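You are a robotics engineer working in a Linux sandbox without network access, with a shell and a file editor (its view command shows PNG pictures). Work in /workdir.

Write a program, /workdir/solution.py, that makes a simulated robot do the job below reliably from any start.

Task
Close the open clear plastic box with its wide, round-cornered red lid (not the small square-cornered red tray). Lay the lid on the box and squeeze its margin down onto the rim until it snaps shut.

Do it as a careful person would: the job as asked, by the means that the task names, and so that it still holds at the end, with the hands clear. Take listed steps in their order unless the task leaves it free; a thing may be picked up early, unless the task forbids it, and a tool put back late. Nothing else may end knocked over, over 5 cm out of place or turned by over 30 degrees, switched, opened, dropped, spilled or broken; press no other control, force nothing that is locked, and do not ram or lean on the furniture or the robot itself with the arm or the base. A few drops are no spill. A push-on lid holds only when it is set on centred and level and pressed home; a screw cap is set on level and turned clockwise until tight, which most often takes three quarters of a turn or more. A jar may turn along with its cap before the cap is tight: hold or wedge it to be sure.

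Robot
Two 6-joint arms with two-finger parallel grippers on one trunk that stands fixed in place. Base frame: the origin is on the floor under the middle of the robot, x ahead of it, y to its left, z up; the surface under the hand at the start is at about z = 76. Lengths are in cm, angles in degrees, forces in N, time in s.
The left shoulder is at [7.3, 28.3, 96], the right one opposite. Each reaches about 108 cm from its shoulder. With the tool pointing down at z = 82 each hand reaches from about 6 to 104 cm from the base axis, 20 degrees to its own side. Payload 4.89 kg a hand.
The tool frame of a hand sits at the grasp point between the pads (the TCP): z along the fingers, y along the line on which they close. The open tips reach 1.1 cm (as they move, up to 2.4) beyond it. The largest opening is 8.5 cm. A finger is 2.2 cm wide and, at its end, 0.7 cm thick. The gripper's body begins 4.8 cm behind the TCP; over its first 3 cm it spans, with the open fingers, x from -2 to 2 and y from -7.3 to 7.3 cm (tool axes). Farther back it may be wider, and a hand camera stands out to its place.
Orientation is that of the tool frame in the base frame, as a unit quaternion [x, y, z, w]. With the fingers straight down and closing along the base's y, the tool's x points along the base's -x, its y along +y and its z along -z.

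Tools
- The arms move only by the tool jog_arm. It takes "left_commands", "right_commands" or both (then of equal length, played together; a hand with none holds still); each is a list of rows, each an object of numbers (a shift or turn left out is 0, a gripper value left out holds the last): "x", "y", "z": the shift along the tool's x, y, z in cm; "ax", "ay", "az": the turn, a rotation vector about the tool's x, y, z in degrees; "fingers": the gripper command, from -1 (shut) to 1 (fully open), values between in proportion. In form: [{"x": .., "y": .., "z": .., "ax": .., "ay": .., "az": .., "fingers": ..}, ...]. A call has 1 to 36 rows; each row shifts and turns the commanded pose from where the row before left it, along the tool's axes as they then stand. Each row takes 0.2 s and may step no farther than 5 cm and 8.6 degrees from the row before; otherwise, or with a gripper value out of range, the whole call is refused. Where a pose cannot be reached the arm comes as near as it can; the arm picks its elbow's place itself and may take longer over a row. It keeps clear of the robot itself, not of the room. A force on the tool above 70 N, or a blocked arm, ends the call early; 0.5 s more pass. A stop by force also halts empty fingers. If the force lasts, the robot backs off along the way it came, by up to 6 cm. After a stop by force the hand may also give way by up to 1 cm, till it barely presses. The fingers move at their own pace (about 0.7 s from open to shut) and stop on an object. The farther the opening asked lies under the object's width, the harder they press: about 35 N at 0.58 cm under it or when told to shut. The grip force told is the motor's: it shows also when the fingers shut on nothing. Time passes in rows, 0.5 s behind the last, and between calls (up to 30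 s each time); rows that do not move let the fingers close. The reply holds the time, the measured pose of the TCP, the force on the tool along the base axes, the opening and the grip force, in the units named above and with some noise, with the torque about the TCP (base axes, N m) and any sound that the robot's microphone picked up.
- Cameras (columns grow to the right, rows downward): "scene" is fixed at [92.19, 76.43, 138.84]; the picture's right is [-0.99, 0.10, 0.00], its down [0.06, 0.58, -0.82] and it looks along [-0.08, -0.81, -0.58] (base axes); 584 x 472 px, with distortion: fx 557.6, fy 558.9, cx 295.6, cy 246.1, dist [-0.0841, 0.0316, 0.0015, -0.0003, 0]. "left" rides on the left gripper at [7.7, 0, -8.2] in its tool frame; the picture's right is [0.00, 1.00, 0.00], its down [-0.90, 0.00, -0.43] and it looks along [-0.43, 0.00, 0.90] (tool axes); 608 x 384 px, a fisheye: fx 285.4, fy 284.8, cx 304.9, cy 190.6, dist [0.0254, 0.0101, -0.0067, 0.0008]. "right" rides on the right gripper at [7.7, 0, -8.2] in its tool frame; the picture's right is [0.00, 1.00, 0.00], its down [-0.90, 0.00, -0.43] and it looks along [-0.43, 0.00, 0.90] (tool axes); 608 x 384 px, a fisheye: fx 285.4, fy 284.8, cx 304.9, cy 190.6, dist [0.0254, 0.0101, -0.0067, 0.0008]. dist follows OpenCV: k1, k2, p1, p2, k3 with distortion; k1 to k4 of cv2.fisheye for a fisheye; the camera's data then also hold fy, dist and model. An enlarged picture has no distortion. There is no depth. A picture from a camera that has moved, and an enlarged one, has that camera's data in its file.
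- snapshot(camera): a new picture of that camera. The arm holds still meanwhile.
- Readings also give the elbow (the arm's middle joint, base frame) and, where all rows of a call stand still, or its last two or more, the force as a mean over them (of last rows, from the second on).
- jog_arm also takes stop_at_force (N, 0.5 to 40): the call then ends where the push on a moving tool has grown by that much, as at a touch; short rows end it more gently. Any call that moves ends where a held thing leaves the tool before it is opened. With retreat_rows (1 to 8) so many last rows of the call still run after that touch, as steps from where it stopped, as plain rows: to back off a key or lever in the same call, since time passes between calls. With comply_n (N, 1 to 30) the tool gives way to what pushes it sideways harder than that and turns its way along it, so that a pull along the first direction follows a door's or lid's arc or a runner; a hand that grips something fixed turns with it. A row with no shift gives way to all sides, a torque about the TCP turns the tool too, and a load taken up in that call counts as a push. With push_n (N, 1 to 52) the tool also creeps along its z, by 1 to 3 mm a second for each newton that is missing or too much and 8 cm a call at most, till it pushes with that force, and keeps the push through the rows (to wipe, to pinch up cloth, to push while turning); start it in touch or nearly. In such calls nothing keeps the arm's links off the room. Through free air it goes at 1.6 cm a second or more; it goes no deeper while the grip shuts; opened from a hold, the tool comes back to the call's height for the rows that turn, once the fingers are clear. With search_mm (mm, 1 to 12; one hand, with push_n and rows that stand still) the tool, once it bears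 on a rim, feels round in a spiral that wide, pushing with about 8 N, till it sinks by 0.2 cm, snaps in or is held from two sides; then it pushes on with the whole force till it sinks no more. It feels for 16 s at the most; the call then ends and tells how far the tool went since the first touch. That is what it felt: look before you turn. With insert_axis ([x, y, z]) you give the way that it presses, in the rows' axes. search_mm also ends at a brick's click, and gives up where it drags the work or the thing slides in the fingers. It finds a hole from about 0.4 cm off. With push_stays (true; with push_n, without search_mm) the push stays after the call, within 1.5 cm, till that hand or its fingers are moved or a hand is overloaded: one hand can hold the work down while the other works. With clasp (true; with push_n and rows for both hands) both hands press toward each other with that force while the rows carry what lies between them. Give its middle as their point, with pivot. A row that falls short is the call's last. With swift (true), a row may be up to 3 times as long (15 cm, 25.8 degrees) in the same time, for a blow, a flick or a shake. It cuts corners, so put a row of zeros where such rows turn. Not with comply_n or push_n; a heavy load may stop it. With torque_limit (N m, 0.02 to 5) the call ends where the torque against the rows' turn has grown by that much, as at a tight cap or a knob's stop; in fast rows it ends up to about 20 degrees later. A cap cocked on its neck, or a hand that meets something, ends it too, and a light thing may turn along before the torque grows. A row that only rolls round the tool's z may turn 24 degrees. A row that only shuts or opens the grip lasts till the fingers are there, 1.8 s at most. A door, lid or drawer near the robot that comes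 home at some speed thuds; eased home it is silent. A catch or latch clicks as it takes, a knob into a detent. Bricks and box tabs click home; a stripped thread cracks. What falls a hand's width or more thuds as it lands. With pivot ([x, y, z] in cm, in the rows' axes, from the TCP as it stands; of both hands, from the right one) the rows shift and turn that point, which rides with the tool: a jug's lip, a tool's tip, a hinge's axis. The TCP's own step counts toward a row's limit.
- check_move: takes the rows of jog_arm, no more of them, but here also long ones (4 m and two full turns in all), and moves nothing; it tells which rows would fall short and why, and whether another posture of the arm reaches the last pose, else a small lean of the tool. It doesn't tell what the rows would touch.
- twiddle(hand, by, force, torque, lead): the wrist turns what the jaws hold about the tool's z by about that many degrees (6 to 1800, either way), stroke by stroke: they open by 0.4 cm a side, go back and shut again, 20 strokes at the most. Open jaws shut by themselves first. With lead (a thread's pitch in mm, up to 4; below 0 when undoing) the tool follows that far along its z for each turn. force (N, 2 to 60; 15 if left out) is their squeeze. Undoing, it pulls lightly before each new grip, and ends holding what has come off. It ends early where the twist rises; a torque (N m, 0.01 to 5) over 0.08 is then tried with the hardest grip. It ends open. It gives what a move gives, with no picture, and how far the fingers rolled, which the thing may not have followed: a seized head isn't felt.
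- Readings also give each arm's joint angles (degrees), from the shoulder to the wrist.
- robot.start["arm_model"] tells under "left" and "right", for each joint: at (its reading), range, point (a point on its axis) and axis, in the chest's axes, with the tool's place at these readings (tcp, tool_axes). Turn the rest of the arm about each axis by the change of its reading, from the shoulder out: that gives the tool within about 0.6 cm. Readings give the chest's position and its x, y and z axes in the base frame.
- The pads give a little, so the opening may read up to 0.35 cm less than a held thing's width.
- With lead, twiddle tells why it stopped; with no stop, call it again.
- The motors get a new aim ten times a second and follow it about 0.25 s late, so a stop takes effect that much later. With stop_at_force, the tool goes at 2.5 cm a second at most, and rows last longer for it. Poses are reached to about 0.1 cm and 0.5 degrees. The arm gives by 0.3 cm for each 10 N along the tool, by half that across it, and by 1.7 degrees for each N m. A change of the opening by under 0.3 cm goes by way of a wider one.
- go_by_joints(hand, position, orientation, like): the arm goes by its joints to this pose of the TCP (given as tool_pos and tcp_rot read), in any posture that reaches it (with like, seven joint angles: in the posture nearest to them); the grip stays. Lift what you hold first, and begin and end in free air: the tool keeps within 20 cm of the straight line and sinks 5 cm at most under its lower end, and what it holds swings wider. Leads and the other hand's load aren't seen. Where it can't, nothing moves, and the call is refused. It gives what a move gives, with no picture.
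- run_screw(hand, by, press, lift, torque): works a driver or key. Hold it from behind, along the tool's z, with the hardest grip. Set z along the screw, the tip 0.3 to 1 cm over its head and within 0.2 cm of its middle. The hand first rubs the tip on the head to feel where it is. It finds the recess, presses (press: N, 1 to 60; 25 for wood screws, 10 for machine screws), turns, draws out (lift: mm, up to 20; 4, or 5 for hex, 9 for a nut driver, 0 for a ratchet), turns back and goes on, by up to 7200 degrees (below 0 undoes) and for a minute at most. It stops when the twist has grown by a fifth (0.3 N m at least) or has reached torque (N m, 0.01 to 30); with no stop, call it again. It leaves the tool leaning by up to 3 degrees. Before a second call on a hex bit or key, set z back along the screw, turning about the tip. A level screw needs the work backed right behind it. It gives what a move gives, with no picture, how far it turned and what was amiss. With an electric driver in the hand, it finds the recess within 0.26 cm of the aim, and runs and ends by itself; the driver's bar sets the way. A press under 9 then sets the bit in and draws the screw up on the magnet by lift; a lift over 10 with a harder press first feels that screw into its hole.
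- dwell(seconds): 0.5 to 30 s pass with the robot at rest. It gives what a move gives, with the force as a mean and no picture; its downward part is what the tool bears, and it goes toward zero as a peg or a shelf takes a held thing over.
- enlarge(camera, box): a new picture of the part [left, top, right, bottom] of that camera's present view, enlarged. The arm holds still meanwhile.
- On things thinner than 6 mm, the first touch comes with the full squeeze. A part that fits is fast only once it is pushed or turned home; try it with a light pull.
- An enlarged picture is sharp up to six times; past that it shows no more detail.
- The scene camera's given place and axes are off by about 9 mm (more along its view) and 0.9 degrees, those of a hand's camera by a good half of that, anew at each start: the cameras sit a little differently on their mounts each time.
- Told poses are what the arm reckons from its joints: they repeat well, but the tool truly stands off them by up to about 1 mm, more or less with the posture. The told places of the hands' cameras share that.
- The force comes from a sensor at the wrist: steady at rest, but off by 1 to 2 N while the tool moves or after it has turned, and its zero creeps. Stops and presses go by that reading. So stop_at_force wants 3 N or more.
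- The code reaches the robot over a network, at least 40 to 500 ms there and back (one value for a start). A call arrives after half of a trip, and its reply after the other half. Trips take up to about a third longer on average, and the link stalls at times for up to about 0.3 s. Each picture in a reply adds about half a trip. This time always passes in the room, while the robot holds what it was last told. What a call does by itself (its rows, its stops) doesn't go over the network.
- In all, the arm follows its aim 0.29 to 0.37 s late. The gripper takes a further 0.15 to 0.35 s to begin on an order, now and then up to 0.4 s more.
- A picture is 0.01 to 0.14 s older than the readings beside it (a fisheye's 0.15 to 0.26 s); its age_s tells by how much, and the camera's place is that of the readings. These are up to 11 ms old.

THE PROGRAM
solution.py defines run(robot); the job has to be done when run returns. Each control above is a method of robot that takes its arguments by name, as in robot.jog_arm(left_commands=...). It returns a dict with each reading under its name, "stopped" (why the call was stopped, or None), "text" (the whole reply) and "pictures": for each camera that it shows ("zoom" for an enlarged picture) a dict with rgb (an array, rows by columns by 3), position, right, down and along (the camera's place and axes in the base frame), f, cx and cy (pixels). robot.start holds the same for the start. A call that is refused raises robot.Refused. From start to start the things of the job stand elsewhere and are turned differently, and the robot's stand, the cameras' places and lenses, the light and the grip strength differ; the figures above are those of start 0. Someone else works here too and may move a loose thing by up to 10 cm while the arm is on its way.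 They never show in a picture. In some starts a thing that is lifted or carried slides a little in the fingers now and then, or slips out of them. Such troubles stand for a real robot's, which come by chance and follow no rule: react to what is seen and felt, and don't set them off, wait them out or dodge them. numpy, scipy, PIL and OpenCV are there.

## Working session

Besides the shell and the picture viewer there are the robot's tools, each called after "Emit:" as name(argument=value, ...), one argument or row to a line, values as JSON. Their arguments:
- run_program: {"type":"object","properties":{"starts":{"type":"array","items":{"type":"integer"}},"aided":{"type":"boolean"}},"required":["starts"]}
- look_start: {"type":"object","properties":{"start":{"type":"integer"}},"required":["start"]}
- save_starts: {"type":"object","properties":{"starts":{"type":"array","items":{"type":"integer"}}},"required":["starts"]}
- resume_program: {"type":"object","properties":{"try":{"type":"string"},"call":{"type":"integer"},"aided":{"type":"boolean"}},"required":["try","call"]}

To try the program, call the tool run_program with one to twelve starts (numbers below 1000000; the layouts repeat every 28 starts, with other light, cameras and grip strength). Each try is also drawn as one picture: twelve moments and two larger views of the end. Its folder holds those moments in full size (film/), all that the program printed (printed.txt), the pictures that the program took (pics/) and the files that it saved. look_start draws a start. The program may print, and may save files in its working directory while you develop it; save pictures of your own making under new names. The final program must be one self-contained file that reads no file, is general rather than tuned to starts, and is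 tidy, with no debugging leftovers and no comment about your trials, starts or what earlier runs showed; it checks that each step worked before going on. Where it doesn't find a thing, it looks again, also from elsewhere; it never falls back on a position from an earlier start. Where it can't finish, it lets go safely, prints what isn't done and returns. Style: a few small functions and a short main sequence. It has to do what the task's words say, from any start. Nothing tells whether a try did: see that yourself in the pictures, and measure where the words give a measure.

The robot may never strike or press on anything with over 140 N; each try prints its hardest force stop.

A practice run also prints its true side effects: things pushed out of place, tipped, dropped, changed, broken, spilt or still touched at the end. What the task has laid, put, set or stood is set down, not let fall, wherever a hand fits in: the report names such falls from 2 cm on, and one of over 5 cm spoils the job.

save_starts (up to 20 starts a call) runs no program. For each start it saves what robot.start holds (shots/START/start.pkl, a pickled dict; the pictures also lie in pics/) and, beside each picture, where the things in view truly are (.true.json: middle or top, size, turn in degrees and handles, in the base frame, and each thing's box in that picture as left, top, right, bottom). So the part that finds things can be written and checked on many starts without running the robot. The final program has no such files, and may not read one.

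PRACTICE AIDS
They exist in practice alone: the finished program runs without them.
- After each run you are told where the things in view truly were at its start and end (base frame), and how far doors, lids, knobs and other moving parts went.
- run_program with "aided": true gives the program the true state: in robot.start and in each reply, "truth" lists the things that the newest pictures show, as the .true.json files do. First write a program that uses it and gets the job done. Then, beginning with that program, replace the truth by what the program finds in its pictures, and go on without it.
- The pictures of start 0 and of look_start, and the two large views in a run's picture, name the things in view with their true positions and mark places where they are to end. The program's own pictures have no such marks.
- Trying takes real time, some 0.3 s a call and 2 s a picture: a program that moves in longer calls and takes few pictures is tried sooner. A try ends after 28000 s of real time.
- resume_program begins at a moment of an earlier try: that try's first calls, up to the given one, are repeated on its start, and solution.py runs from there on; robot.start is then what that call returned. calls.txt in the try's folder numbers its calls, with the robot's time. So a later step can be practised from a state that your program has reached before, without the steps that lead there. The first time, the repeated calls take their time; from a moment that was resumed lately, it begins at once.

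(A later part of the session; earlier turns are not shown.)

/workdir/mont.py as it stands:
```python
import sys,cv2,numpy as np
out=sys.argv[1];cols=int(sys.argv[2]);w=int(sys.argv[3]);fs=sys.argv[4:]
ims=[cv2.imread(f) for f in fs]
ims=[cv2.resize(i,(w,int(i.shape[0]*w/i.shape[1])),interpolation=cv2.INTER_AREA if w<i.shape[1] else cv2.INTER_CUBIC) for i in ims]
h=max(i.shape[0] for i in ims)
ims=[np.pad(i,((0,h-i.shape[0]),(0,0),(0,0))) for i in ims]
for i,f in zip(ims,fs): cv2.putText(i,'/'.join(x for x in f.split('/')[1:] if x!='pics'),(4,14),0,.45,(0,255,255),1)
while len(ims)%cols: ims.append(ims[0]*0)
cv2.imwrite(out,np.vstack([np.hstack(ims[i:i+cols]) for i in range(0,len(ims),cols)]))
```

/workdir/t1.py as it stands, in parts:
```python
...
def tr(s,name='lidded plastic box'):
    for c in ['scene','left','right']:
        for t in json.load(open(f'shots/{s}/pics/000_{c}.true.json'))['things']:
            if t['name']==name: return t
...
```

```bash
cd /workdir && ls && cat lib0.py && cat vis.py && cat t1.py && cat solution.py | tail -80
```

```text
carry.py
lg.py
lib0.py
mont.py
my
pics
pr.sh
runs
shots
solution.py
start0
t1.py
vis.py
import numpy as np, cv2, pickle
from scipy.spatial.transform import Rotation as Rot, Slerp

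class Arm:
    def __init__(s, robot):
        s.robot=robot; s.r=robot.start
    def pose(s,h):
        return np.array(s.r[h+'_tool_pos'],float), Rot.from_quat(s.r[h+'_tcp_rot'])
    def rows(s,p0,R0,p1,R1,step=4.5,turn=8.0,fingers=None,n=None):
        rv=(R0.inv()*R1).as_rotvec(degrees=True)
        n=n or max(1,int(np.ceil(max(np.linalg.norm(p1-p0)/step,np.linalg.norm(rv)/turn))))
        out=[];R=R0
        for i in range(n):
            d=R.inv().apply((p1-p0)/n)
            row=dict(zip(['x','y','z','ax','ay','az'],map(float,[*d,*(rv/n)])))
            if fingers is not None: row['fingers']=fingers
            out.append(row);R=R*Rot.from_rotvec(rv/n,degrees=True)
        return out
    def move(s,h,p,R=None,step=4.5,turn=8.0,fingers=None,**kw):
        p0,R0=s.pose(h)
        rows=s.rows(p0,R0,np.array(p,float),R0 if R is None else R,step,turn,fingers)
        for i in range(0,len(rows),36):
            s.r=s.robot.jog_arm(**{h+'_commands':rows[i:i+36]},**kw)
            if s.r['stopped']: break
        return s.r
def frame(z,x):
    z=np.array(z,float);z/=np.linalg.norm(z);x=np.array(x,float);x-=z*(x@z);x/=np.linalg.norm(x)
    return Rot.from_matrix(np.c_[x,np.cross(z,x),z])
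def truth(r,name):
    for t in r['truth']:
        if t['name']==name: return t
def brief(r,h,tag=''):
    ex=[(l[:20] if 'as much as was asked' in l else l[:150]) for l in r['text'].split('\n') if not l.startswith(('chest','time','right joints','left joints')) and not any(k in l.split(':')[0] for k in ['tool_pos','tcp_rot','_force','mean force','torque','finger_gap','joint angles','elbow'])]
    tr=[(t['centre'],t['yaw'],t['tilt']) for t in r.get('truth',[]) if t['name'].startswith('lid')]
    if 'time' not in r: print(tag,tr); return
    print(tag,r['time'],r[h+'_tool_pos'],'F',r[h+'_force'],'gap',r[h+'_finger_gap'],r[h+'_gripper_force'],ex,tr)
def grip(a,h,gap,n=3):
    a.r=a.robot.jog_arm(**{h+'_commands':[{'fingers':float(np.clip(gap/4.25-1,-1,1))}]+[{}]*n})
    return a.r
def proj(c,P):
    P=np.atleast_2d(P)-c['position']
    x,y,z=P@c['right'],P@c['down'],P@c['along']
    return np.c_[c['cx']+c['f']*x/z,c['cy']+c['f']*y/z]
def zoom(robot,P,half=14):
    c=robot.start['pictures']['scene'] if 'scene' in robot.start['pictures'] else robot.snapshot(camera='scene')['pictures']['scene']
    u,v=proj(c,P)[0];h=half*c['f']/np.linalg.norm(P-c['position'])
    return robot.enlarge(camera='scene',box=[int(max(0,u-h)),int(max(0,v-h)),int(min(583,u+h)),int(min(471,v+h))])
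def unit(deg): return np.array([np.cos(np.radians(deg)),np.sin(np.radians(deg)),0])
Z=np.array([0,0,1.])
def lidp(robot,h,name='lid'):
    t=truth(robot.dwell(seconds=0.5),name);y=(t['yaw']+45)%180-45
    return np.array([*t['centre'][:2],0]),unit(y),unit(y+90)
def up(a,h,z):
    for k in range(2):
        p,R=a.pose(h);p[2]=z;r=a.move(h,p,R)
        if 'sound' in r['text'] or 'click' in r['text']: print(r['text'])
    return r
def pulltest(a,robot,h):
    c,u,v=lidp(robot,h);R=frame(-Z,-u);g=c-u*9.35
    a.move(h,g+Z*88,R,fingers=1);a.move(h,g+Z*82.8,R)
    grip(a,h,6);grip(a,h,0)
    brief(a.move(h,g+Z*83.8,R,step=.5),h,'PULL')
    a.move(h,g+Z*82.8,R,step=.5);grip(a,h,8.5);a.move(h,g+Z*88,R);grip(a,h,0)
import cv2, numpy as np
DESK=76.0; RIM_Z=81.9
def axes(cam): return np.array([cam['right'],cam['down'],cam['along']])
def project(cam, points):
    local=(points-cam['position'])@axes(cam).T
    xy=local[...,:2]/np.maximum(local[...,2:],1e-3)
    r=np.maximum(np.linalg.norm(xy,axis=-1,keepdims=True),1e-9)
    k=cam.get('dist')
    if cam.get('model')=='fisheye':
        t=np.arctan(r); xy=xy/r*t*np.polyval([*k[::-1],1],t*t)
    elif k is not None:
        xy=xy*np.polyval([k[1],k[0],1],np.minimum(r*r,1))
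    return xy*[cam['f'],cam.get('fy',cam['f'])]+[cam['cx'],cam['cy']]
def outline(a,b,r,n):
    """points and outward normals, evenly spaced"""
    t=np.radians(np.concatenate([np.linspace(q,q+90,16) for q in (0,90,180,270)]))
    c=np.repeat([[1,1],[-1,1],[-1,-1],[1,-1]],16,0)*[a-r,b-r]
    p=np.vstack([[a,0],c+r*np.c_[np.cos(t),np.sin(t)],[a,0]]);t=np.r_[0,t,2*np.pi]
    s=np.r_[0,np.cumsum(np.linalg.norm(np.diff(p,axis=0),axis=1))];at=np.arange(n)*s[-1]/n
    return np.c_[np.interp(at,s,p[:,0]),np.interp(at,s,p[:,1])],np.interp(at,s,t)
CELL=0.25
XS=np.arange(35,130,CELL);YS=np.arange(-75,75,CELL)
def rim_map(cam,sig=0.6,L=7,kk=1.0,chroma=1.0):
    grid=np.stack([*np.meshgrid(XS,YS),np.full((len(YS),len(XS)),RIM_Z)],-1)
    uv=project(cam,grid).astype(np.float32)
    img=np.log(cam['rgb'].astype(np.float32)+20)
    top=cv2.remap(cv2.GaussianBlur(img,(0,0),sig),uv,None,cv2.INTER_LINEAR)
    seen=cv2.erode((top[...,0]>2.9).astype(np.uint8),np.ones((5,5)))>0
    top=top.mean(2)
    gx,gy=cv2.Sobel(top,-1,1,0)*seen,cv2.Sobel(top,-1,0,1)*seen
    mag=np.hypot(gx,gy);noise=np.median(mag[seen])
    den=cv2.GaussianBlur(mag,(0,0),1)+kk*2*noise
    gx,gy=gx/den,gy/den
    E=[]
    for t in np.radians(np.arange(0,180,5)):
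        X,Y=np.meshgrid(np.arange(-L,L+1),np.arange(-L,L+1))
        k=np.exp(-(X*np.cos(t)+Y*np.sin(t))**2/.6-(X*X+Y*Y)/(L*L*.6)).astype(np.float32)
        e=np.abs(cv2.filter2D(gx*np.float32(np.cos(t))+gy*np.float32(np.sin(t)),-1,k/k.sum()))
        E.append(cv2.GaussianBlur(e,(0,0),0.8))
    E=np.array(E);E=np.minimum(E-np.roll(E,18,0),CAP)
    pts,nor=outline(7.9,4.3,2.1,24)
    S=np.zeros_like(E)
    for i in range(36):
        c,s=np.cos(np.radians(5*i)),np.sin(np.radians(5*i))
        for (x,y),t in zip(pts,nor):
            dx,dy=round((c*x-s*y)/CELL),round((s*x+c*y)/CELL)
            S[i]+=np.roll(E[(i+round(np.degrees(t)/5))%36],(-dy,-dx),(0,1))
    return S/len(pts)/CAP
CAP=0.2
def peaks(S,n=4):
    best=S.max(0);arg=S.argmax(0);out=[]
    for _ in range(n):
        j,i=np.unravel_index(best.argmax(),best.shape)
        out.append((best[j,i],XS[i],YS[j],5*arg[j,i]));cv2.circle(best,(int(i),int(j)),int(5/CELL),-1,-1)
    return out
import pickle,json,glob,time,sys
from vis import *
def tr(s,name='lidded plastic box'):
    for c in ['scene','left','right']:
        for t in json.load(open(f'shots/{s}/pics/000_{c}.true.json'))['things']:
            if t['name']==name: return t
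if __name__=='__main__':
  t0=time.time()
  for s in sorted(int(x[6:]) for x in glob.glob('shots/*')):
    d=pickle.load(open(f'shots/{s}/start.pkl','rb'));t=tr(s)
    P=peaks(rim_map(d['pictures']['scene']))
    e=[np.hypot(p[1]-t['centre'][0],p[2]-t['centre'][1]) for p in P];k=int(np.argmin(e))
    print(f"{s}:r{k} e{e[k]:.1f} y{(P[k][3]-t['yaw']+90)%180-90:.0f} {P[k][0]:.2f}/{max(p[0] for i,p in enumerate(P) if i!=k):.2f}",end=' | ')
  print(time.time()-t0)
import numpy as np, cv2, pickle
from scipy.spatial.transform import Rotation as Rot, Slerp

class Arm:
    def __init__(s, robot):
        s.robot=robot; s.r=robot.start
    def pose(s,h):
        return np.array(s.r[h+'_tool_pos'],float), Rot.from_quat(s.r[h+'_tcp_rot'])
    def rows(s,p0,R0,p1,R1,step=4.5,turn=8.0,fingers=None,n=None):
        rv=(R0.inv()*R1).as_rotvec(degrees=True)
        n=n or max(1,int(np.ceil(max(np.linalg.norm(p1-p0)/step,np.linalg.norm(rv)/turn))))
        out=[];R=R0
        for i in range(n):
            d=R.inv().apply((p1-p0)/n)
            row=dict(zip(['x','y','z','ax','ay','az'],map(float,[*d,*(rv/n)])))
            if fingers is not None: row['fingers']=fingers
            out.append(row);R=R*Rot.from_rotvec(rv/n,degrees=True)
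        return out
    def move(s,h,p,R=None,step=4.5,turn=8.0,fingers=None,**kw):
        p0,R0=s.pose(h)
        rows=s.rows(p0,R0,np.array(p,float),R0 if R is None else R,step,turn,fingers)
        for i in range(0,len(rows),36):
            s.r=s.robot.jog_arm(**{h+'_commands':rows[i:i+36]},**kw)
            if s.r['stopped']: break
        return s.r
def frame(z,x):
    z=np.array(z,float);z/=np.linalg.norm(z);x=np.array(x,float);x-=z*(x@z);x/=np.linalg.norm(x)
    return Rot.from_matrix(np.c_[x,np.cross(z,x),z])
def truth(r,name):
    for t in r['truth']:
        if t['name']==name: return t
def brief(r,h,tag=''):
    ex=[(l[:20] if 'as much as was asked' in l else l[:150]) for l in r['text'].split('\n') if not l.startswith(('chest','time','right joints','left joints')) and not any(k in l.split(':')[0] for k in ['tool_pos','tcp_rot','_force','mean force','torque','finger_gap','joint angles','elbow'])]
    tr=[(t['centre'],t['yaw'],t['tilt']) for t in r.get('truth',[]) if t['name'].startswith('lid')]
    if 'time' not in r: print(tag,tr); return
    print(tag,r['time'],r[h+'_tool_pos'],'F',r[h+'_force'],'gap',r[h+'_finger_gap'],r[h+'_gripper_force'],ex,tr)
def grip(a,h,gap,n=3):
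    a.r=a.robot.jog_arm(**{h+'_commands':[{'fingers':float(np.clip(gap/4.25-1,-1,1))}]+[{}]*n})
    return a.r
def proj(c,P):
    P=np.atleast_2d(P)-c['position']
    x,y,z=P@c['right'],P@c['down'],P@c['along']
    return np.c_[c['cx']+c['f']*x/z,c['cy']+c['f']*y/z]
def zoom(robot,P,half=14):
    c=robot.start['pictures']['scene'] if 'scene' in robot.start['pictures'] else robot.snapshot(camera='scene')['pictures']['scene']
    u,v=proj(c,P)[0];h=half*c['f']/np.linalg.norm(P-c['position'])
    return robot.enlarge(camera='scene',box=[int(max(0,u-h)),int(max(0,v-h)),int(min(583,u+h)),int(min(471,v+h))])
def unit(deg): return np.array([np.cos(np.radians(deg)),np.sin(np.radians(deg)),0])
Z=np.array([0,0,1.])
def lidp(robot,h,name='lid'):
    t=truth(robot.dwell(seconds=0.5),name);y=(t['yaw']+45)%180-45
    return np.array([*t['centre'][:2],0]),unit(y),unit(y+90)
def up(a,h,z):
    for k in range(2):
        p,R=a.pose(h);p[2]=z;r=a.move(h,p,R)
        if 'sound' in r['text'] or 'click' in r['text']: print(r['text'])
    return r
def pulltest(a,robot,h):
    c,u,v=lidp(robot,h);R=frame(-Z,-u);g=c-u*9.35
    a.move(h,g+Z*88,R,fingers=1);a.move(h,g+Z*82.8,R)
    grip(a,h,6);grip(a,h,0)
    brief(a.move(h,g+Z*83.8,R,step=.5),h,'PULL')
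    a.move(h,g+Z*82.8,R,step=.5);grip(a,h,8.5);a.move(h,g+Z*88,R);grip(a,h,0)
def run(robot):
    a=Arm(robot);h='left';f=open('log.txt','w')
    last=[None]
    def log(tag,name):
        t=truth(a.r,name);p,R=a.pose(h);rel=R.inv().apply(t['centre']-p)
        if tag=='grip' or np.abs(rel-last[0]).max()>.2:
            print(tag,a.r['time'],'z',p[2],'gap',a.r[h+'_finger_gap'],np.round(rel,1),t['yaw'],t['tilt'],'LOST' if a.r['stopped'] else '',file=f,flush=True);last[0]=rel
    B='lidded plastic box'
    for k in range(4):
        c,u,v=lidp(robot,h,B);R=frame(-Z,-u);g=c+v*4.2+Z*82.9
        a.move(h,g+Z*7,R,fingers=0);a.move(h,g,R,step=1);grip(a,h,0);log('grip',B)
        a.move(h,g+Z*4,R,step=1.5);log('  up',B)
        for i in range(8):
            a.move(h,g+Z*4+unit(0)*6*(i%2==0),R,step=1.5);log('  go',B)
            if a.r['stopped']: break
        else: a.move(h,g,R,step=.5,stop_at_force=3);grip(a,h,4)
        up(a,h,90)
```

View /workdir/start0/pics/000_scene.png

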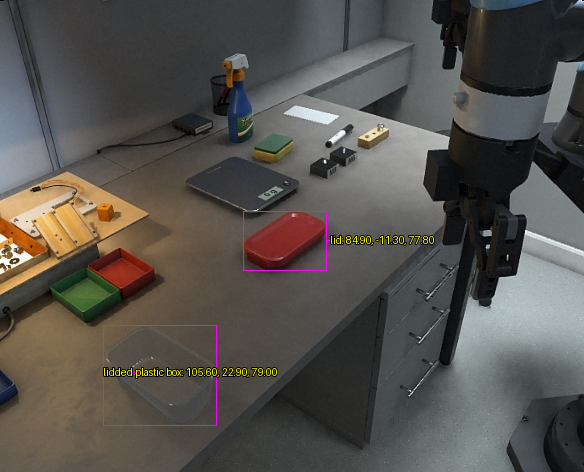

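```bash
cd /workdir && cat > lay.py <<'E'
import json,glob,numpy as np,pickle
from t1 import tr
for s in list(range(28))+[28,29,30]:
    b=tr(s);l=tr(s,'lid')
    if l is None: print(s,'nolid',b['centre'],b['yaw']);continue
    def tabs(t,base):
        u=np.array([np.cos(np.radians(t['yaw'])),np.sin(np.radians(t['yaw']))])
        return sorted(round(float(np.linalg.norm(np.array(t['centre'][:2])+k*9.3*u-base)),0) for k in(-1,1))
    print(s,'lid',l['centre'][:2],l['yaw'],'L',tabs(l,[6,42]),'R',tabs(l,[6,-42]),'| box',b['centre'][:2],b['yaw'],'L',tabs(b,[6,42]),'R',tabs(b,[6,-42]))
E
python3 lay.py; cat shots/0/pics/000_scene.true.json | head -c 1200; python3 -c "
import pickle
d=pickle.load(open('shots/0/start.pkl','rb'));print(d['arm_model']['left']);print(d.keys())"; nproc
```

```text
0 lid [84.9, -11.3] -135.0 L [94.0, 97.0] R [76.0, 93.0] | box [105.6, 22.9] 138.0 L [94.0, 109.0] R [117.0, 122.0]
1 lid [84.9, -11.3] -135.0 L [94.0, 97.0] R [76.0, 93.0] | box [96.0, 8.9] -174.0 L [88.0, 104.0] R [95.0, 112.0]
2 lid [81.3, -0.7] -135.0 L [85.0, 89.0] R [77.0, 95.0] | box [95.8, 31.2] 42.0 L [85.0, 97.0] R [107.0, 125.0]
3 lid [84.9, -11.3] -135.0 L [94.0, 97.0] R [76.0, 93.0] | box [84.1, 6.2] 51.0 L [84.0, 89.0] R [83.0, 101.0]
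4 lid [81.3, -7.8] -135.0 L [89.0, 93.0] R [74.0, 91.0] | box [87.9, 15.6] -168.0 L [78.0, 94.0] R [92.0, 109.0]
5 lid [81.3, -7.8] -135.0 L [89.0, 93.0] R [74.0, 91.0] | box [91.5, 19.4] 166.0 L [79.0, 98.0] R [99.0, 112.0]
6 lid [81.3, -7.8] -135.0 L [89.0, 93.0] R [74.0, 91.0] | box [103.6, 27.4] 151.0 L [90.0, 107.0] R [116.0, 124.0]
7 lid [81.3, -7.8] -135.0 L [89.0, 93.0] R [74.0, 91.0] | box [102.7, 27.5] -76.0 L [95.0, 102.0] R [116.0, 123.0]
8 lid [84.9, -4.2] -135.0 L [90.0, 94.0] R [79.0, 96.0] | box [96.2, 25.2] -52.0 L [85.0, 99.0] R [113.0, 113.0]
9 lid [81.3, -14.8] -135.0 L [93.0, 96.0] R [72.0, 89.0] | box [99.1, -2.5] 49.0 L [101.0, 106.0] R [93.0, 110.0]
10 nolid [97.2, 10.2, 79.0] 113.0
11 lid [81.3, -7.8] -135.0 L [89.0, 93.0] R [74.0, 91.0] | box [107.8, 24.7] 27.0 L [96.0, 111.0] R [112.0, 131.0]
12 lid [81.3, -0.7] -135.0 L [85.0, 89.0] R [77.0, 95.0] | box [104.4, 33.2] 161.0 L [90.0, 108.0] R [119.0, 129.0]
13 lid [81.3, -7.8] -135.0 L [89.0, 93.0] R [74.0, 91.0] | box [100.3, 16.7] 79.0 L [97.0, 99.0] R [105.0, 118.0]
14 lid [84.9, -4.2] -135.0 L [90.0, 94.0] R [79.0, 96.0] | box [108.1, 29.8] -177.0 L [94.0, 112.0] R [117.0, 133.0]
15 lid [81.3, -7.8] -135.0 L [89.0, 93.0] R [74.0, 91.0] | box [104.4, 13.6] 130.0 L [95.0, 110.0] R [112.0, 115.0]
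16 lid [81.3, -0.7] -135.0 L [85.0, 89.0] R [77.0, 95.0] | box [101.0, 19.9] 131.0 L [90.0, 105.0] R [112.0, 115.0]
17 lid [81.3, -7.8] -135.0 L [89.0, 93.0] R [74.0, 91.0] | box [102.9, 27.8] -50.0 L [91.0, 105.0] R [119.0, 120.0]
18 lid [81.3, -7.8] -135.0 L [89.0, 93.0] R [74.0, 91.0] | box [105.1, 18.2] -34.0 L [93.0, 111.0] R [112.0, 120.0]
19 lid [81.3, -7.8] -135.0 L [89.0, 93.0] R [74.0, 91.0] | box [96.9, 8.1] -62.0 L [90.0, 104.0] R [104.0, 104.0]
20 lid [81.3, -7.8] -135.0 L [89.0, 93.0] R [74.0, 91.0] | box [102.9, 29.6] -78.0 L [95.0, 101.0] R [117.0, 125.0]
21 lid [81.3, -14.8] -135.0 L [93.0, 96.0] R [72.0, 89.0] | box [93.0, -0.2] -85.0 L [92.0, 102.0] R [94.0, 100.0]
22 lid [81.3, -7.8] -135.0 L [89.0, 93.0] R [74.0, 91.0] | box [96.2, 7.4] 135.0 L [88.0, 105.0] R [101.0, 106.0]
23 lid [81.3, -7.8] -135.0 L [89.0, 93.0] R [74.0, 91.0] | box [91.6, 9.9] 130.0 L [83.0, 100.0] R [99.0, 102.0]
24 nolid [98.1, 19.8, 79.0] -119.0
25 lid [81.3, -7.8] -135.0 L [89.0, 93.0] R [74.0, 91.0] | box [102.3, 15.6] 146.0 L [91.0, 109.0] R [109.0, 116.0]
26 lid [78.0, -33.0] -90.0 L [97.0, 111.0] R [72.0, 74.0] | box [74.4, 28.2] 54.0 L [66.0, 74.0] R [89.0, 107.0]
27 lid [81.3, -0.7] -135.0 L [85.0, 89.0] R [77.0, 95.0] | box [103.3, 32.6] -34.0 L [90.0, 106.0] R [120.0, 126.0]
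28 lid [84.9, -11.3] -135.0 L [94.0, 97.0] R [76.0, 93.0] | box [105.6, 22.9] 138.0 L [94.0, 109.0] R [117.0, 122.0]
29 lid [84.9, -11.3] -135.0 L [94.0, 97.0] R [76.0, 93.0] | box [96.0, 8.8] -174.0 L [88.0, 104.0] R [95.0, 112.0]
30 lid [81.3, -0.7] -135.0 L [85.0, 89.0] R [77.0, 95.0] | box [95.8, 31.2] 42.0 L [85.0, 97.0] R [107.0, 125.0]
{"time_s": 0.0, "things": [{"name": "lidded plastic box", "centre": [105.6, 22.9, 79.0], "size": [16.2, 9.0, 6.1], "yaw": 138.0, "tilt": 0, "foot_top_z": [76.0, 82.1], "box": [103, 325, 216, 425]}, {"name": "lid", "centre": [84.9, -11.3, 77.8], "size": [17.0, 9.8, 1.7], "yaw": -135.0, "tilt": 0, "foot_top_z": [77.0, 78.7], "box": [243, 211, 326, 270]}, {"name": "brass hex nut", "centre": [72.8, -40.3, 78.5], "size": [1.5, 1.3, 0.6], "yaw": -133.0, "tilt": 0, "foot_top_z": [78.2, 78.8]}]}{'at': [-5.23, 19.61, 0.0, 80.03, 99.62, 90.02, -5.22], 'range': [[-170.0, 170.0], [-95.0, 112.0], [0.0, 0.0], [2.0, 164.0], [-66.0, 273.0], [-170.0, 170.0], [-175.0, 175.0]], 'point': [[6.0, 42.0, 0.0], [7.26, 28.26, 0.0], [7.26, 28.26, 0.0], [20.27, 42.6, 40.04], [58.75, 46.12, 33.48], [59.91, 33.48, 33.48], [69.86, 34.39, 23.47]], 'axis': [[0.0, 0.0, -1.0], [-0.0911, 0.9958, 0.0], [0.0, 0.0, 0.0], [-0.0911, 0.9958, 0.0], [0.0911, -0.9958, 0.0], [0.9958, 0.0911, -0.0003], [0.0003, -0.0003, 1.0]], 'slides': [False, False, False, False, False, False, False], 'tcp': [69.86, 34.39, 9.27], 'tool_axes': [[-1.0, -0.0001, 0.0003], [-0.0001, 1.0, 0.0003], [-0.0003, 0.0003, -1.0]]}
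dict_keys(['stopped', 'text', 'time', 'left_tool_pos', 'left_tcp_rot', 'left_force', 'left_wrist_torque', 'left_finger_gap', 'left_gripper_force', 'left_joint angles', 'left_elbow', 'right_tool_pos', 'right_tcp_rot', 'right_force', 'right_wrist_torque', 'right_finger_gap', 'right_gripper_force', 'right_joint angles', 'right_elbow', 'chest position', 'chest axes', 'pictures', 'arm_model'])
2
```

```bash
cd /workdir && python3 - <<'E'
import glob,json,pickle,numpy as np
from t1 import tr
zs=set();ch=[]
for s in sorted(int(x[6:]) for x in glob.glob('shots/*')):
    zs.add(tuple(tr(s)['foot_top_z'])+tuple(tr(s)['size']))
    d=pickle.load(open(f'shots/{s}/start.pkl','rb'));ch.append([*d['chest position'],*d['arm_model']['left']['point'][0],*d['arm_model']['right']['point'][0]])
print(zs,np.min(ch,0),np.max(ch,0)); print(d['arm_model']['right']['point'],d['arm_model']['right']['range'])
E
mkdir -p parts && cat > parts/a_geom.py <<'E'
"""Close the clear plastic box with its red lid. Lengths are in cm, angles in degrees."""
import cv2
import numpy as np
from scipy.optimize import least_squares
from scipy.spatial.transform import Rotation

HANDS = ("left", "right")
DESK = 76.0
RIM_Z = DESK + 5.9                      # middle of the bead round the box's mouth
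FLIP = np.diag([-1.0, 1, -1, 1])        # hand frame (z up the fingers, x ahead) <-> tool frame
STRETCH = 80.0                          # upper arm and forearm, short of straight
inv = np.linalg.inv


class Failed(Exception):
    """A step didn't work."""


# ---------------------------------------------------------------- geometry

def frame(x=0.0, y=0.0, z=0.0, lean_x=0.0, lean_y=0.0, yaw=0.0):
    """A 4 x 4 pose: turned by yaw about z, then leant about a level axis."""
    pose = np.eye(4)
    lean = Rotation.from_rotvec([lean_x, lean_y, 0], degrees=True)
    pose[:3, :3] = (lean * Rotation.from_euler("z", yaw, degrees=True)).as_matrix()
    pose[:3, 3] = x, y, z
    return pose


def figures(pose):
    """The six arguments of frame() that give this pose."""
    x, y, z, w = Rotation.from_matrix(pose[:3, :3]).as_quat()
    lean = Rotation.from_quat([x, y, z, w]) * Rotation.from_quat([0, 0, -z, w])
    return np.r_[pose[:3, 3], lean.as_rotvec(degrees=True)[:2], wrap(2 * bearing((w, z)))]


def wrap(angle):
    return (angle + 180) % 360 - 180


def bearing(vector):
    return np.degrees(np.arctan2(vector[1], vector[0]))


def unit(angle):
    return np.array([np.cos(np.radians(angle)), np.sin(np.radians(angle))]).T


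def tilt(pose):
    return np.hypot(*figures(pose)[3:5])


def apart(a, b):
    return np.linalg.norm(a[:3, 3] - b[:3, 3])


def placed(pose, points):
    return points @ pose[:3, :3].T + pose[:3, 3]

E
cat > parts/b_arm.py <<'E'

# ---------------------------------------------------------------- one arm

class Arm:
    def __init__(self, robot, name):
        self.robot, self.name, self.reply = robot, name, robot.start
        self.base = np.add(robot.start["chest position"], robot.start["arm_model"][name]["point"][0])
        self.mount = np.zeros(6)

    def read(self, what):
        return np.array(self.reply[f"{self.name}_{what}"], float)

    @property
    def pose(self):
        tool = frame(*self.read("tool_pos"))
        tool[:3, :3] = Rotation.from_quat(self.read("tcp_rot")).as_matrix()
        return tool @ FLIP

    def outward(self, pose):
        return bearing(pose[:3, 3] - self.base)

    def roll(self, pose):
        """About how far the wrist is rolled from its middle at this pose."""
        return wrap(figures(pose)[5] - self.outward(pose))

    def spare(self, pose):
        """How much reach is left at this pose."""
        wrist = placed(pose, np.array([0, 0, 24.2])) - self.base
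        lean = bearing((pose[2, 2], -pose[:2, 2] @ unit(self.outward(pose))))
        level = np.sqrt(max(wrist[:2] @ wrist[:2] - 13.3 ** 2, 0))
        return STRETCH - np.linalg.norm([level, wrist[2]] - 10 * unit(lean))

    def rows(self, start, end, step):
        """Rows for a straight way that doesn't roll the wrist past its stop."""
        a, b = (np.r_[figures(p)[:5], self.outward(p) + self.roll(p)] for p in (start, end))
        count = int(max(np.linalg.norm((b - a)[:3]) / step, np.linalg.norm((b - a)[3:]) / 7.5)) + 1
        way = [frame(*values) @ FLIP for values in np.linspace(a, b, count + 1)]
        steps = [inv(p) @ q for p, q in zip(way, way[1:])]
        return [dict(zip(("x", "y", "z", "ax", "ay", "az"),
                         np.r_[s[:3, 3], Rotation.from_matrix(s[:3, :3]).as_rotvec(degrees=True)].tolist()))
                for s in steps]

    def jog(self, rows, **options):
        for first in range(0, len(rows), 36):
            self.reply = self.robot.jog_arm(**{f"{self.name}_commands": rows[first:first + 36]}, **options)
            if self.reply["stopped"]:
                return False
        return True

    def move(self, *poses, step=4.5, **options):
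        """Go through the poses; tell whether the hand got to the last one."""
        way = [self.pose, *poses]
        rows = [row for a, b in zip(way, way[1:]) for row in self.rows(a, b, step)]
        return self.jog(rows, **options) and apart(self.pose, poses[-1]) < 0.5

    def fingers(self, gap):
        self.jog([{"fingers": gap / 4.25 - 1}, {}])
        return self.read("finger_gap")

    def park(self):
        self.move(frame(*(self.base + [42, 0, 12])))

    def viewpoint(self, thing, roll, distance=19.0):
        """The most upright pose in reach from which the hand's camera sees the thing."""
        out = self.outward(thing)
        for lean in range(0, 60, 5):
            pose = frame(*thing[:3, 3], *(lean * unit(out - 90)), out + roll) @ frame(-2.8, 0, distance)
            if self.spare(pose) > 1:
                break
        return pose

E
cat > parts/c_cam.py <<'E'

# ---------------------------------------------------------------- cameras

def camera_pose(picture):
    pose = frame(*picture["position"])
    pose[:3, :3] = np.array([picture["right"], picture["down"], picture["along"]]).T
    return pose


def project(picture, points, mount=np.zeros(6)):
    """Pixels at which points show; mount corrects the camera's told pose."""
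    local = placed(inv(camera_pose(picture) @ frame(*mount)), points)
    flat = local[..., :2] / np.maximum(local[..., 2:], 1e-3)
    radius = np.maximum(np.linalg.norm(flat, axis=-1, keepdims=True), 1e-9)
    if picture.get("model") == "fisheye":
        angle = np.arctan(radius)
        flat = flat / radius * angle * np.polyval([*picture["dist"][::-1], 1], angle ** 2)
    elif "dist" in picture:
        flat = flat * np.polyval([*picture["dist"][1::-1], 1], np.minimum(radius ** 2, 1))
    return flat * [picture["f"], picture.get("fy", picture["f"])] + [picture["cx"], picture["cy"]]

E
cat > parts/x_collect.py <<'E'
import pickle
def run(robot):
    arms={h:Arm(robot,h) for h in HANDS}
    T={}
    def note(r):
        for t in r.get('truth',[]): T[t['name']]=t
        return r
    note(robot.start)
    D=[]
    def snap(c,tag):
        r=note(robot.snapshot(camera=c));D.append((tag,c,r['pictures'][c],dict(T)))
    for h,a in arms.items():
        s=1 if h=='left' else -1
        print(a.move(a.viewpoint(frame(92,22*s,DESK),0,42)),a.pose[:3,3])
    for h in HANDS: snap(h,'over')
    for a in arms.values(): a.park()
    snap('scene','over')
    a=arms['left']
    for name,z in(('lid',78),('lidded plastic box',81)):
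        for roll in ((-80,0,80) if name=='lid' else (80,0,-80)):
            p=a.viewpoint(frame(*T[name]['centre'][:2],z),roll)
            ok=a.move(p)
            if not ok: print(name,roll,ok,np.round(figures(p)),np.round(figures(a.pose)),a.reply['stopped'])
            r=note(robot.enlarge(camera='left',box=[155,0,455,250]));D.append((name,'left',r['pictures']['zoom'],dict(T)))
    pickle.dump(D,open('data.pkl','wb'))
E
cat parts/a_geom.py parts/b_arm.py parts/c_cam.py parts/x_collect.py > solution.py
python3 - <<'E'
import sys;sys.path.insert(0,'/workdir')
from solution import *
p=frame(1,2,3,20,-10,170);print(figures(p),figures(frame(yaw=-100,lean_x=3)))
E
```

```text
{(76.0, 82.1, 16.2, 9.0, 6.1)} [-2.000e-02 -3.000e-02  9.598e+01  6.000e+00  4.200e+01  0.000e+00
  6.000e+00 -4.200e+01  0.000e+00] [ 2.000e-02  2.000e-02  9.602e+01  6.000e+00  4.200e+01  0.000e+00
  6.000e+00 -4.200e+01  0.000e+00]
[[6.0, -42.0, 0.0], [2.68, -28.61, 0.0], [2.68, -28.61, 0.0], [10.97, -40.05, 42.17], [47.0, -31.12, 29.56], [43.94, -18.79, 29.56], [53.64, -16.4, 19.55]] [[-170.0, 170.0], [-95.0, 112.0], [0.0, 0.0], [2.0, 164.0], [-66.0, 273.0], [-170.0, 170.0], [-175.0, 175.0]]
[  1.   2.   3.  20. -10. 170.] [ 0.00000000e+00  0.00000000e+00  0.00000000e+00  3.00000000e+00
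  1.98807377e-16 -1.00000000e+02]
```

Emit:
run_program(
  starts=[0,15],
  aided=true,
)

```text
start 0: the program ran to its end; ended at 29 s after 19 calls; force stops 0; side effects: none; picture: runs/021_start0/film.png
truly, at the start (base frame, cm): lidded plastic box middle [105.6, 22.9, 79.0], turned 138.0 degrees; lid middle [84.9, -11.3, 77.8], turned -135.0 degrees; brass hex nut middle [72.8, -40.3, 78.5], turned -133.0 degrees
truly, at the end (base frame, cm): lidded plastic box middle [105.6, 22.9, 79.0], turned 138.0 degrees; thin hex bolt middle [59.6, -53.5, 77.8], turned -135.0 degrees; thick hex bolt middle [54.9, -58.2, 78.2], turned -135.0 degrees; beech bolt stand middle [57.3, -55.9, 77.2], turned -135.0 degrees; M6 thread gauge middle [67.2, -45.9, 77.7], turned -136.0 degrees; brass hex nut middle [72.8, -40.3, 78.5], turned -133.0 degrees; undersize washer middle [130.6, 21.9, 76.5], turned -135.0 degrees; marker pen middle [65.8, -58.7, 76.9], turned -127.0 degrees; M8 thread gauge middle [72.8, -40.3, 77.7], turned -133.0 degrees; green pass tray middle [120.8, 1.5, 77.4], turned -135.0 degrees; black hex nut middle [133.4, 24.6, 76.7], turned -115.0 degrees; red reject tray middle [115.4, -3.9, 77.4], turned -135.0 degrees; large washer middle [133.6, 19.1, 76.5], turned -135.0 degrees; blue goods tray middle [135.1, 23.4, 77.1], turned -135.0 degrees; thin hex bolt middle [136.1, 27.7, 76.8], turned -57.0 degrees
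truly, parts that move: flat digital scale tare button slides from 0 (shut) to 2 (open) mm: -0 at the start, -0 to -0 on the way, -0 at the end; glass cleaner bottle trigger turns from 0 (shut) to 20 (open) degrees: -0 at the start, -0 to -0 on the way, -0 at the end
True [ 82.23  24.19 116.84]
True [ 82.2  -24.29 116.86]

start 15: the program ran to its end; ended at 28 s after 19 calls; force stops 0; side effects: none; picture: runs/021_start15/film.png
truly, at the start (base frame, cm): lidded plastic box middle [104.4, 13.6, 79.0], turned 130.0 degrees; brass hex nut middle [69.3, -36.8, 78.5], turned -133.0 degrees; M8 thread gauge middle [69.3, -36.8, 77.7], turned -133.0 degrees; lid middle [81.3, -7.8, 77.8], turned -135.0 degrees; flat digital scale tare button middle [79.1, -28.9, 77.9], slid to -0.0 (shut 0.0, open 0.2); M6 thread gauge middle [63.6, -42.4, 77.7], turned -136.0 degrees
truly, at the end (base frame, cm): lidded plastic box middle [104.4, 13.6, 79.0], turned 130.0 degrees; red reject tray middle [111.9, -0.4, 77.4], turned -135.0 degrees; thick hex bolt middle [51.4, -54.7, 78.2], turned -135.0 degrees; green pass tray middle [117.3, 5.0, 77.4], turned -135.0 degrees; beech bolt stand middle [53.7, -52.3, 77.2], turned -135.0 degrees; M6 thread gauge middle [63.6, -42.4, 77.7], turned -136.0 degrees; lid middle [81.3, -7.8, 77.8], turned -135.0 degrees; brass hex nut middle [69.3, -36.8, 78.5], turned -133.0 degrees; marker pen middle [62.2, -55.2, 76.9], turned -127.0 degrees; undersize washer middle [127.1, 25.4, 76.5], turned -135.0 degrees; M8 thread gauge middle [69.3, -36.8, 77.7], turned -133.0 degrees; small orange block middle [115.5, -12.0, 83.3], turned -107.0 degrees; large washer middle [130.1, 22.6, 76.5], turned -135.0 degrees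; hex nut middle [130.1, 2.6, 82.3], turned -123.0 degrees; black hex nut middle [129.9, 28.1, 76.7], turned -115.0 degrees; small washer middle [129.7, 0.3, 82.1], turned -135.0 degrees
truly, parts that move: flat digital scale tare button slides from 0 (shut) to 2 (open) mm: -0 at the start, -0 to -0 on the way, -0 at the end; glass cleaner bottle trigger turns from 0 (shut) to 20 (open) degrees: -0 at the start, -0 to -0 on the way, -0 at the end
True [ 82.21  24.21 116.84]
True [ 82.23 -24.26 116.82]
```

```bash
cd /workdir && ls runs/021_start0/pics/*.png && python3 mont.py my/m.png 3 600 $(ls runs/021_start0/pics/*.png | tail -9)
```

```text
runs/021_start0/pics/000_left.png
runs/021_start0/pics/000_right.png
runs/021_start0/pics/000_scene.png
runs/021_start0/pics/003_left.png
runs/021_start0/pics/004_right.png
runs/021_start0/pics/008_scene.png
runs/021_start0/pics/010_zoom.png
runs/021_start0/pics/013_zoom.png
runs/021_start0/pics/015_zoom.png
runs/021_start0/pics/018_zoom.png
runs/021_start0/pics/020_zoom.png
runs/021_start0/pics/023_zoom.png
```

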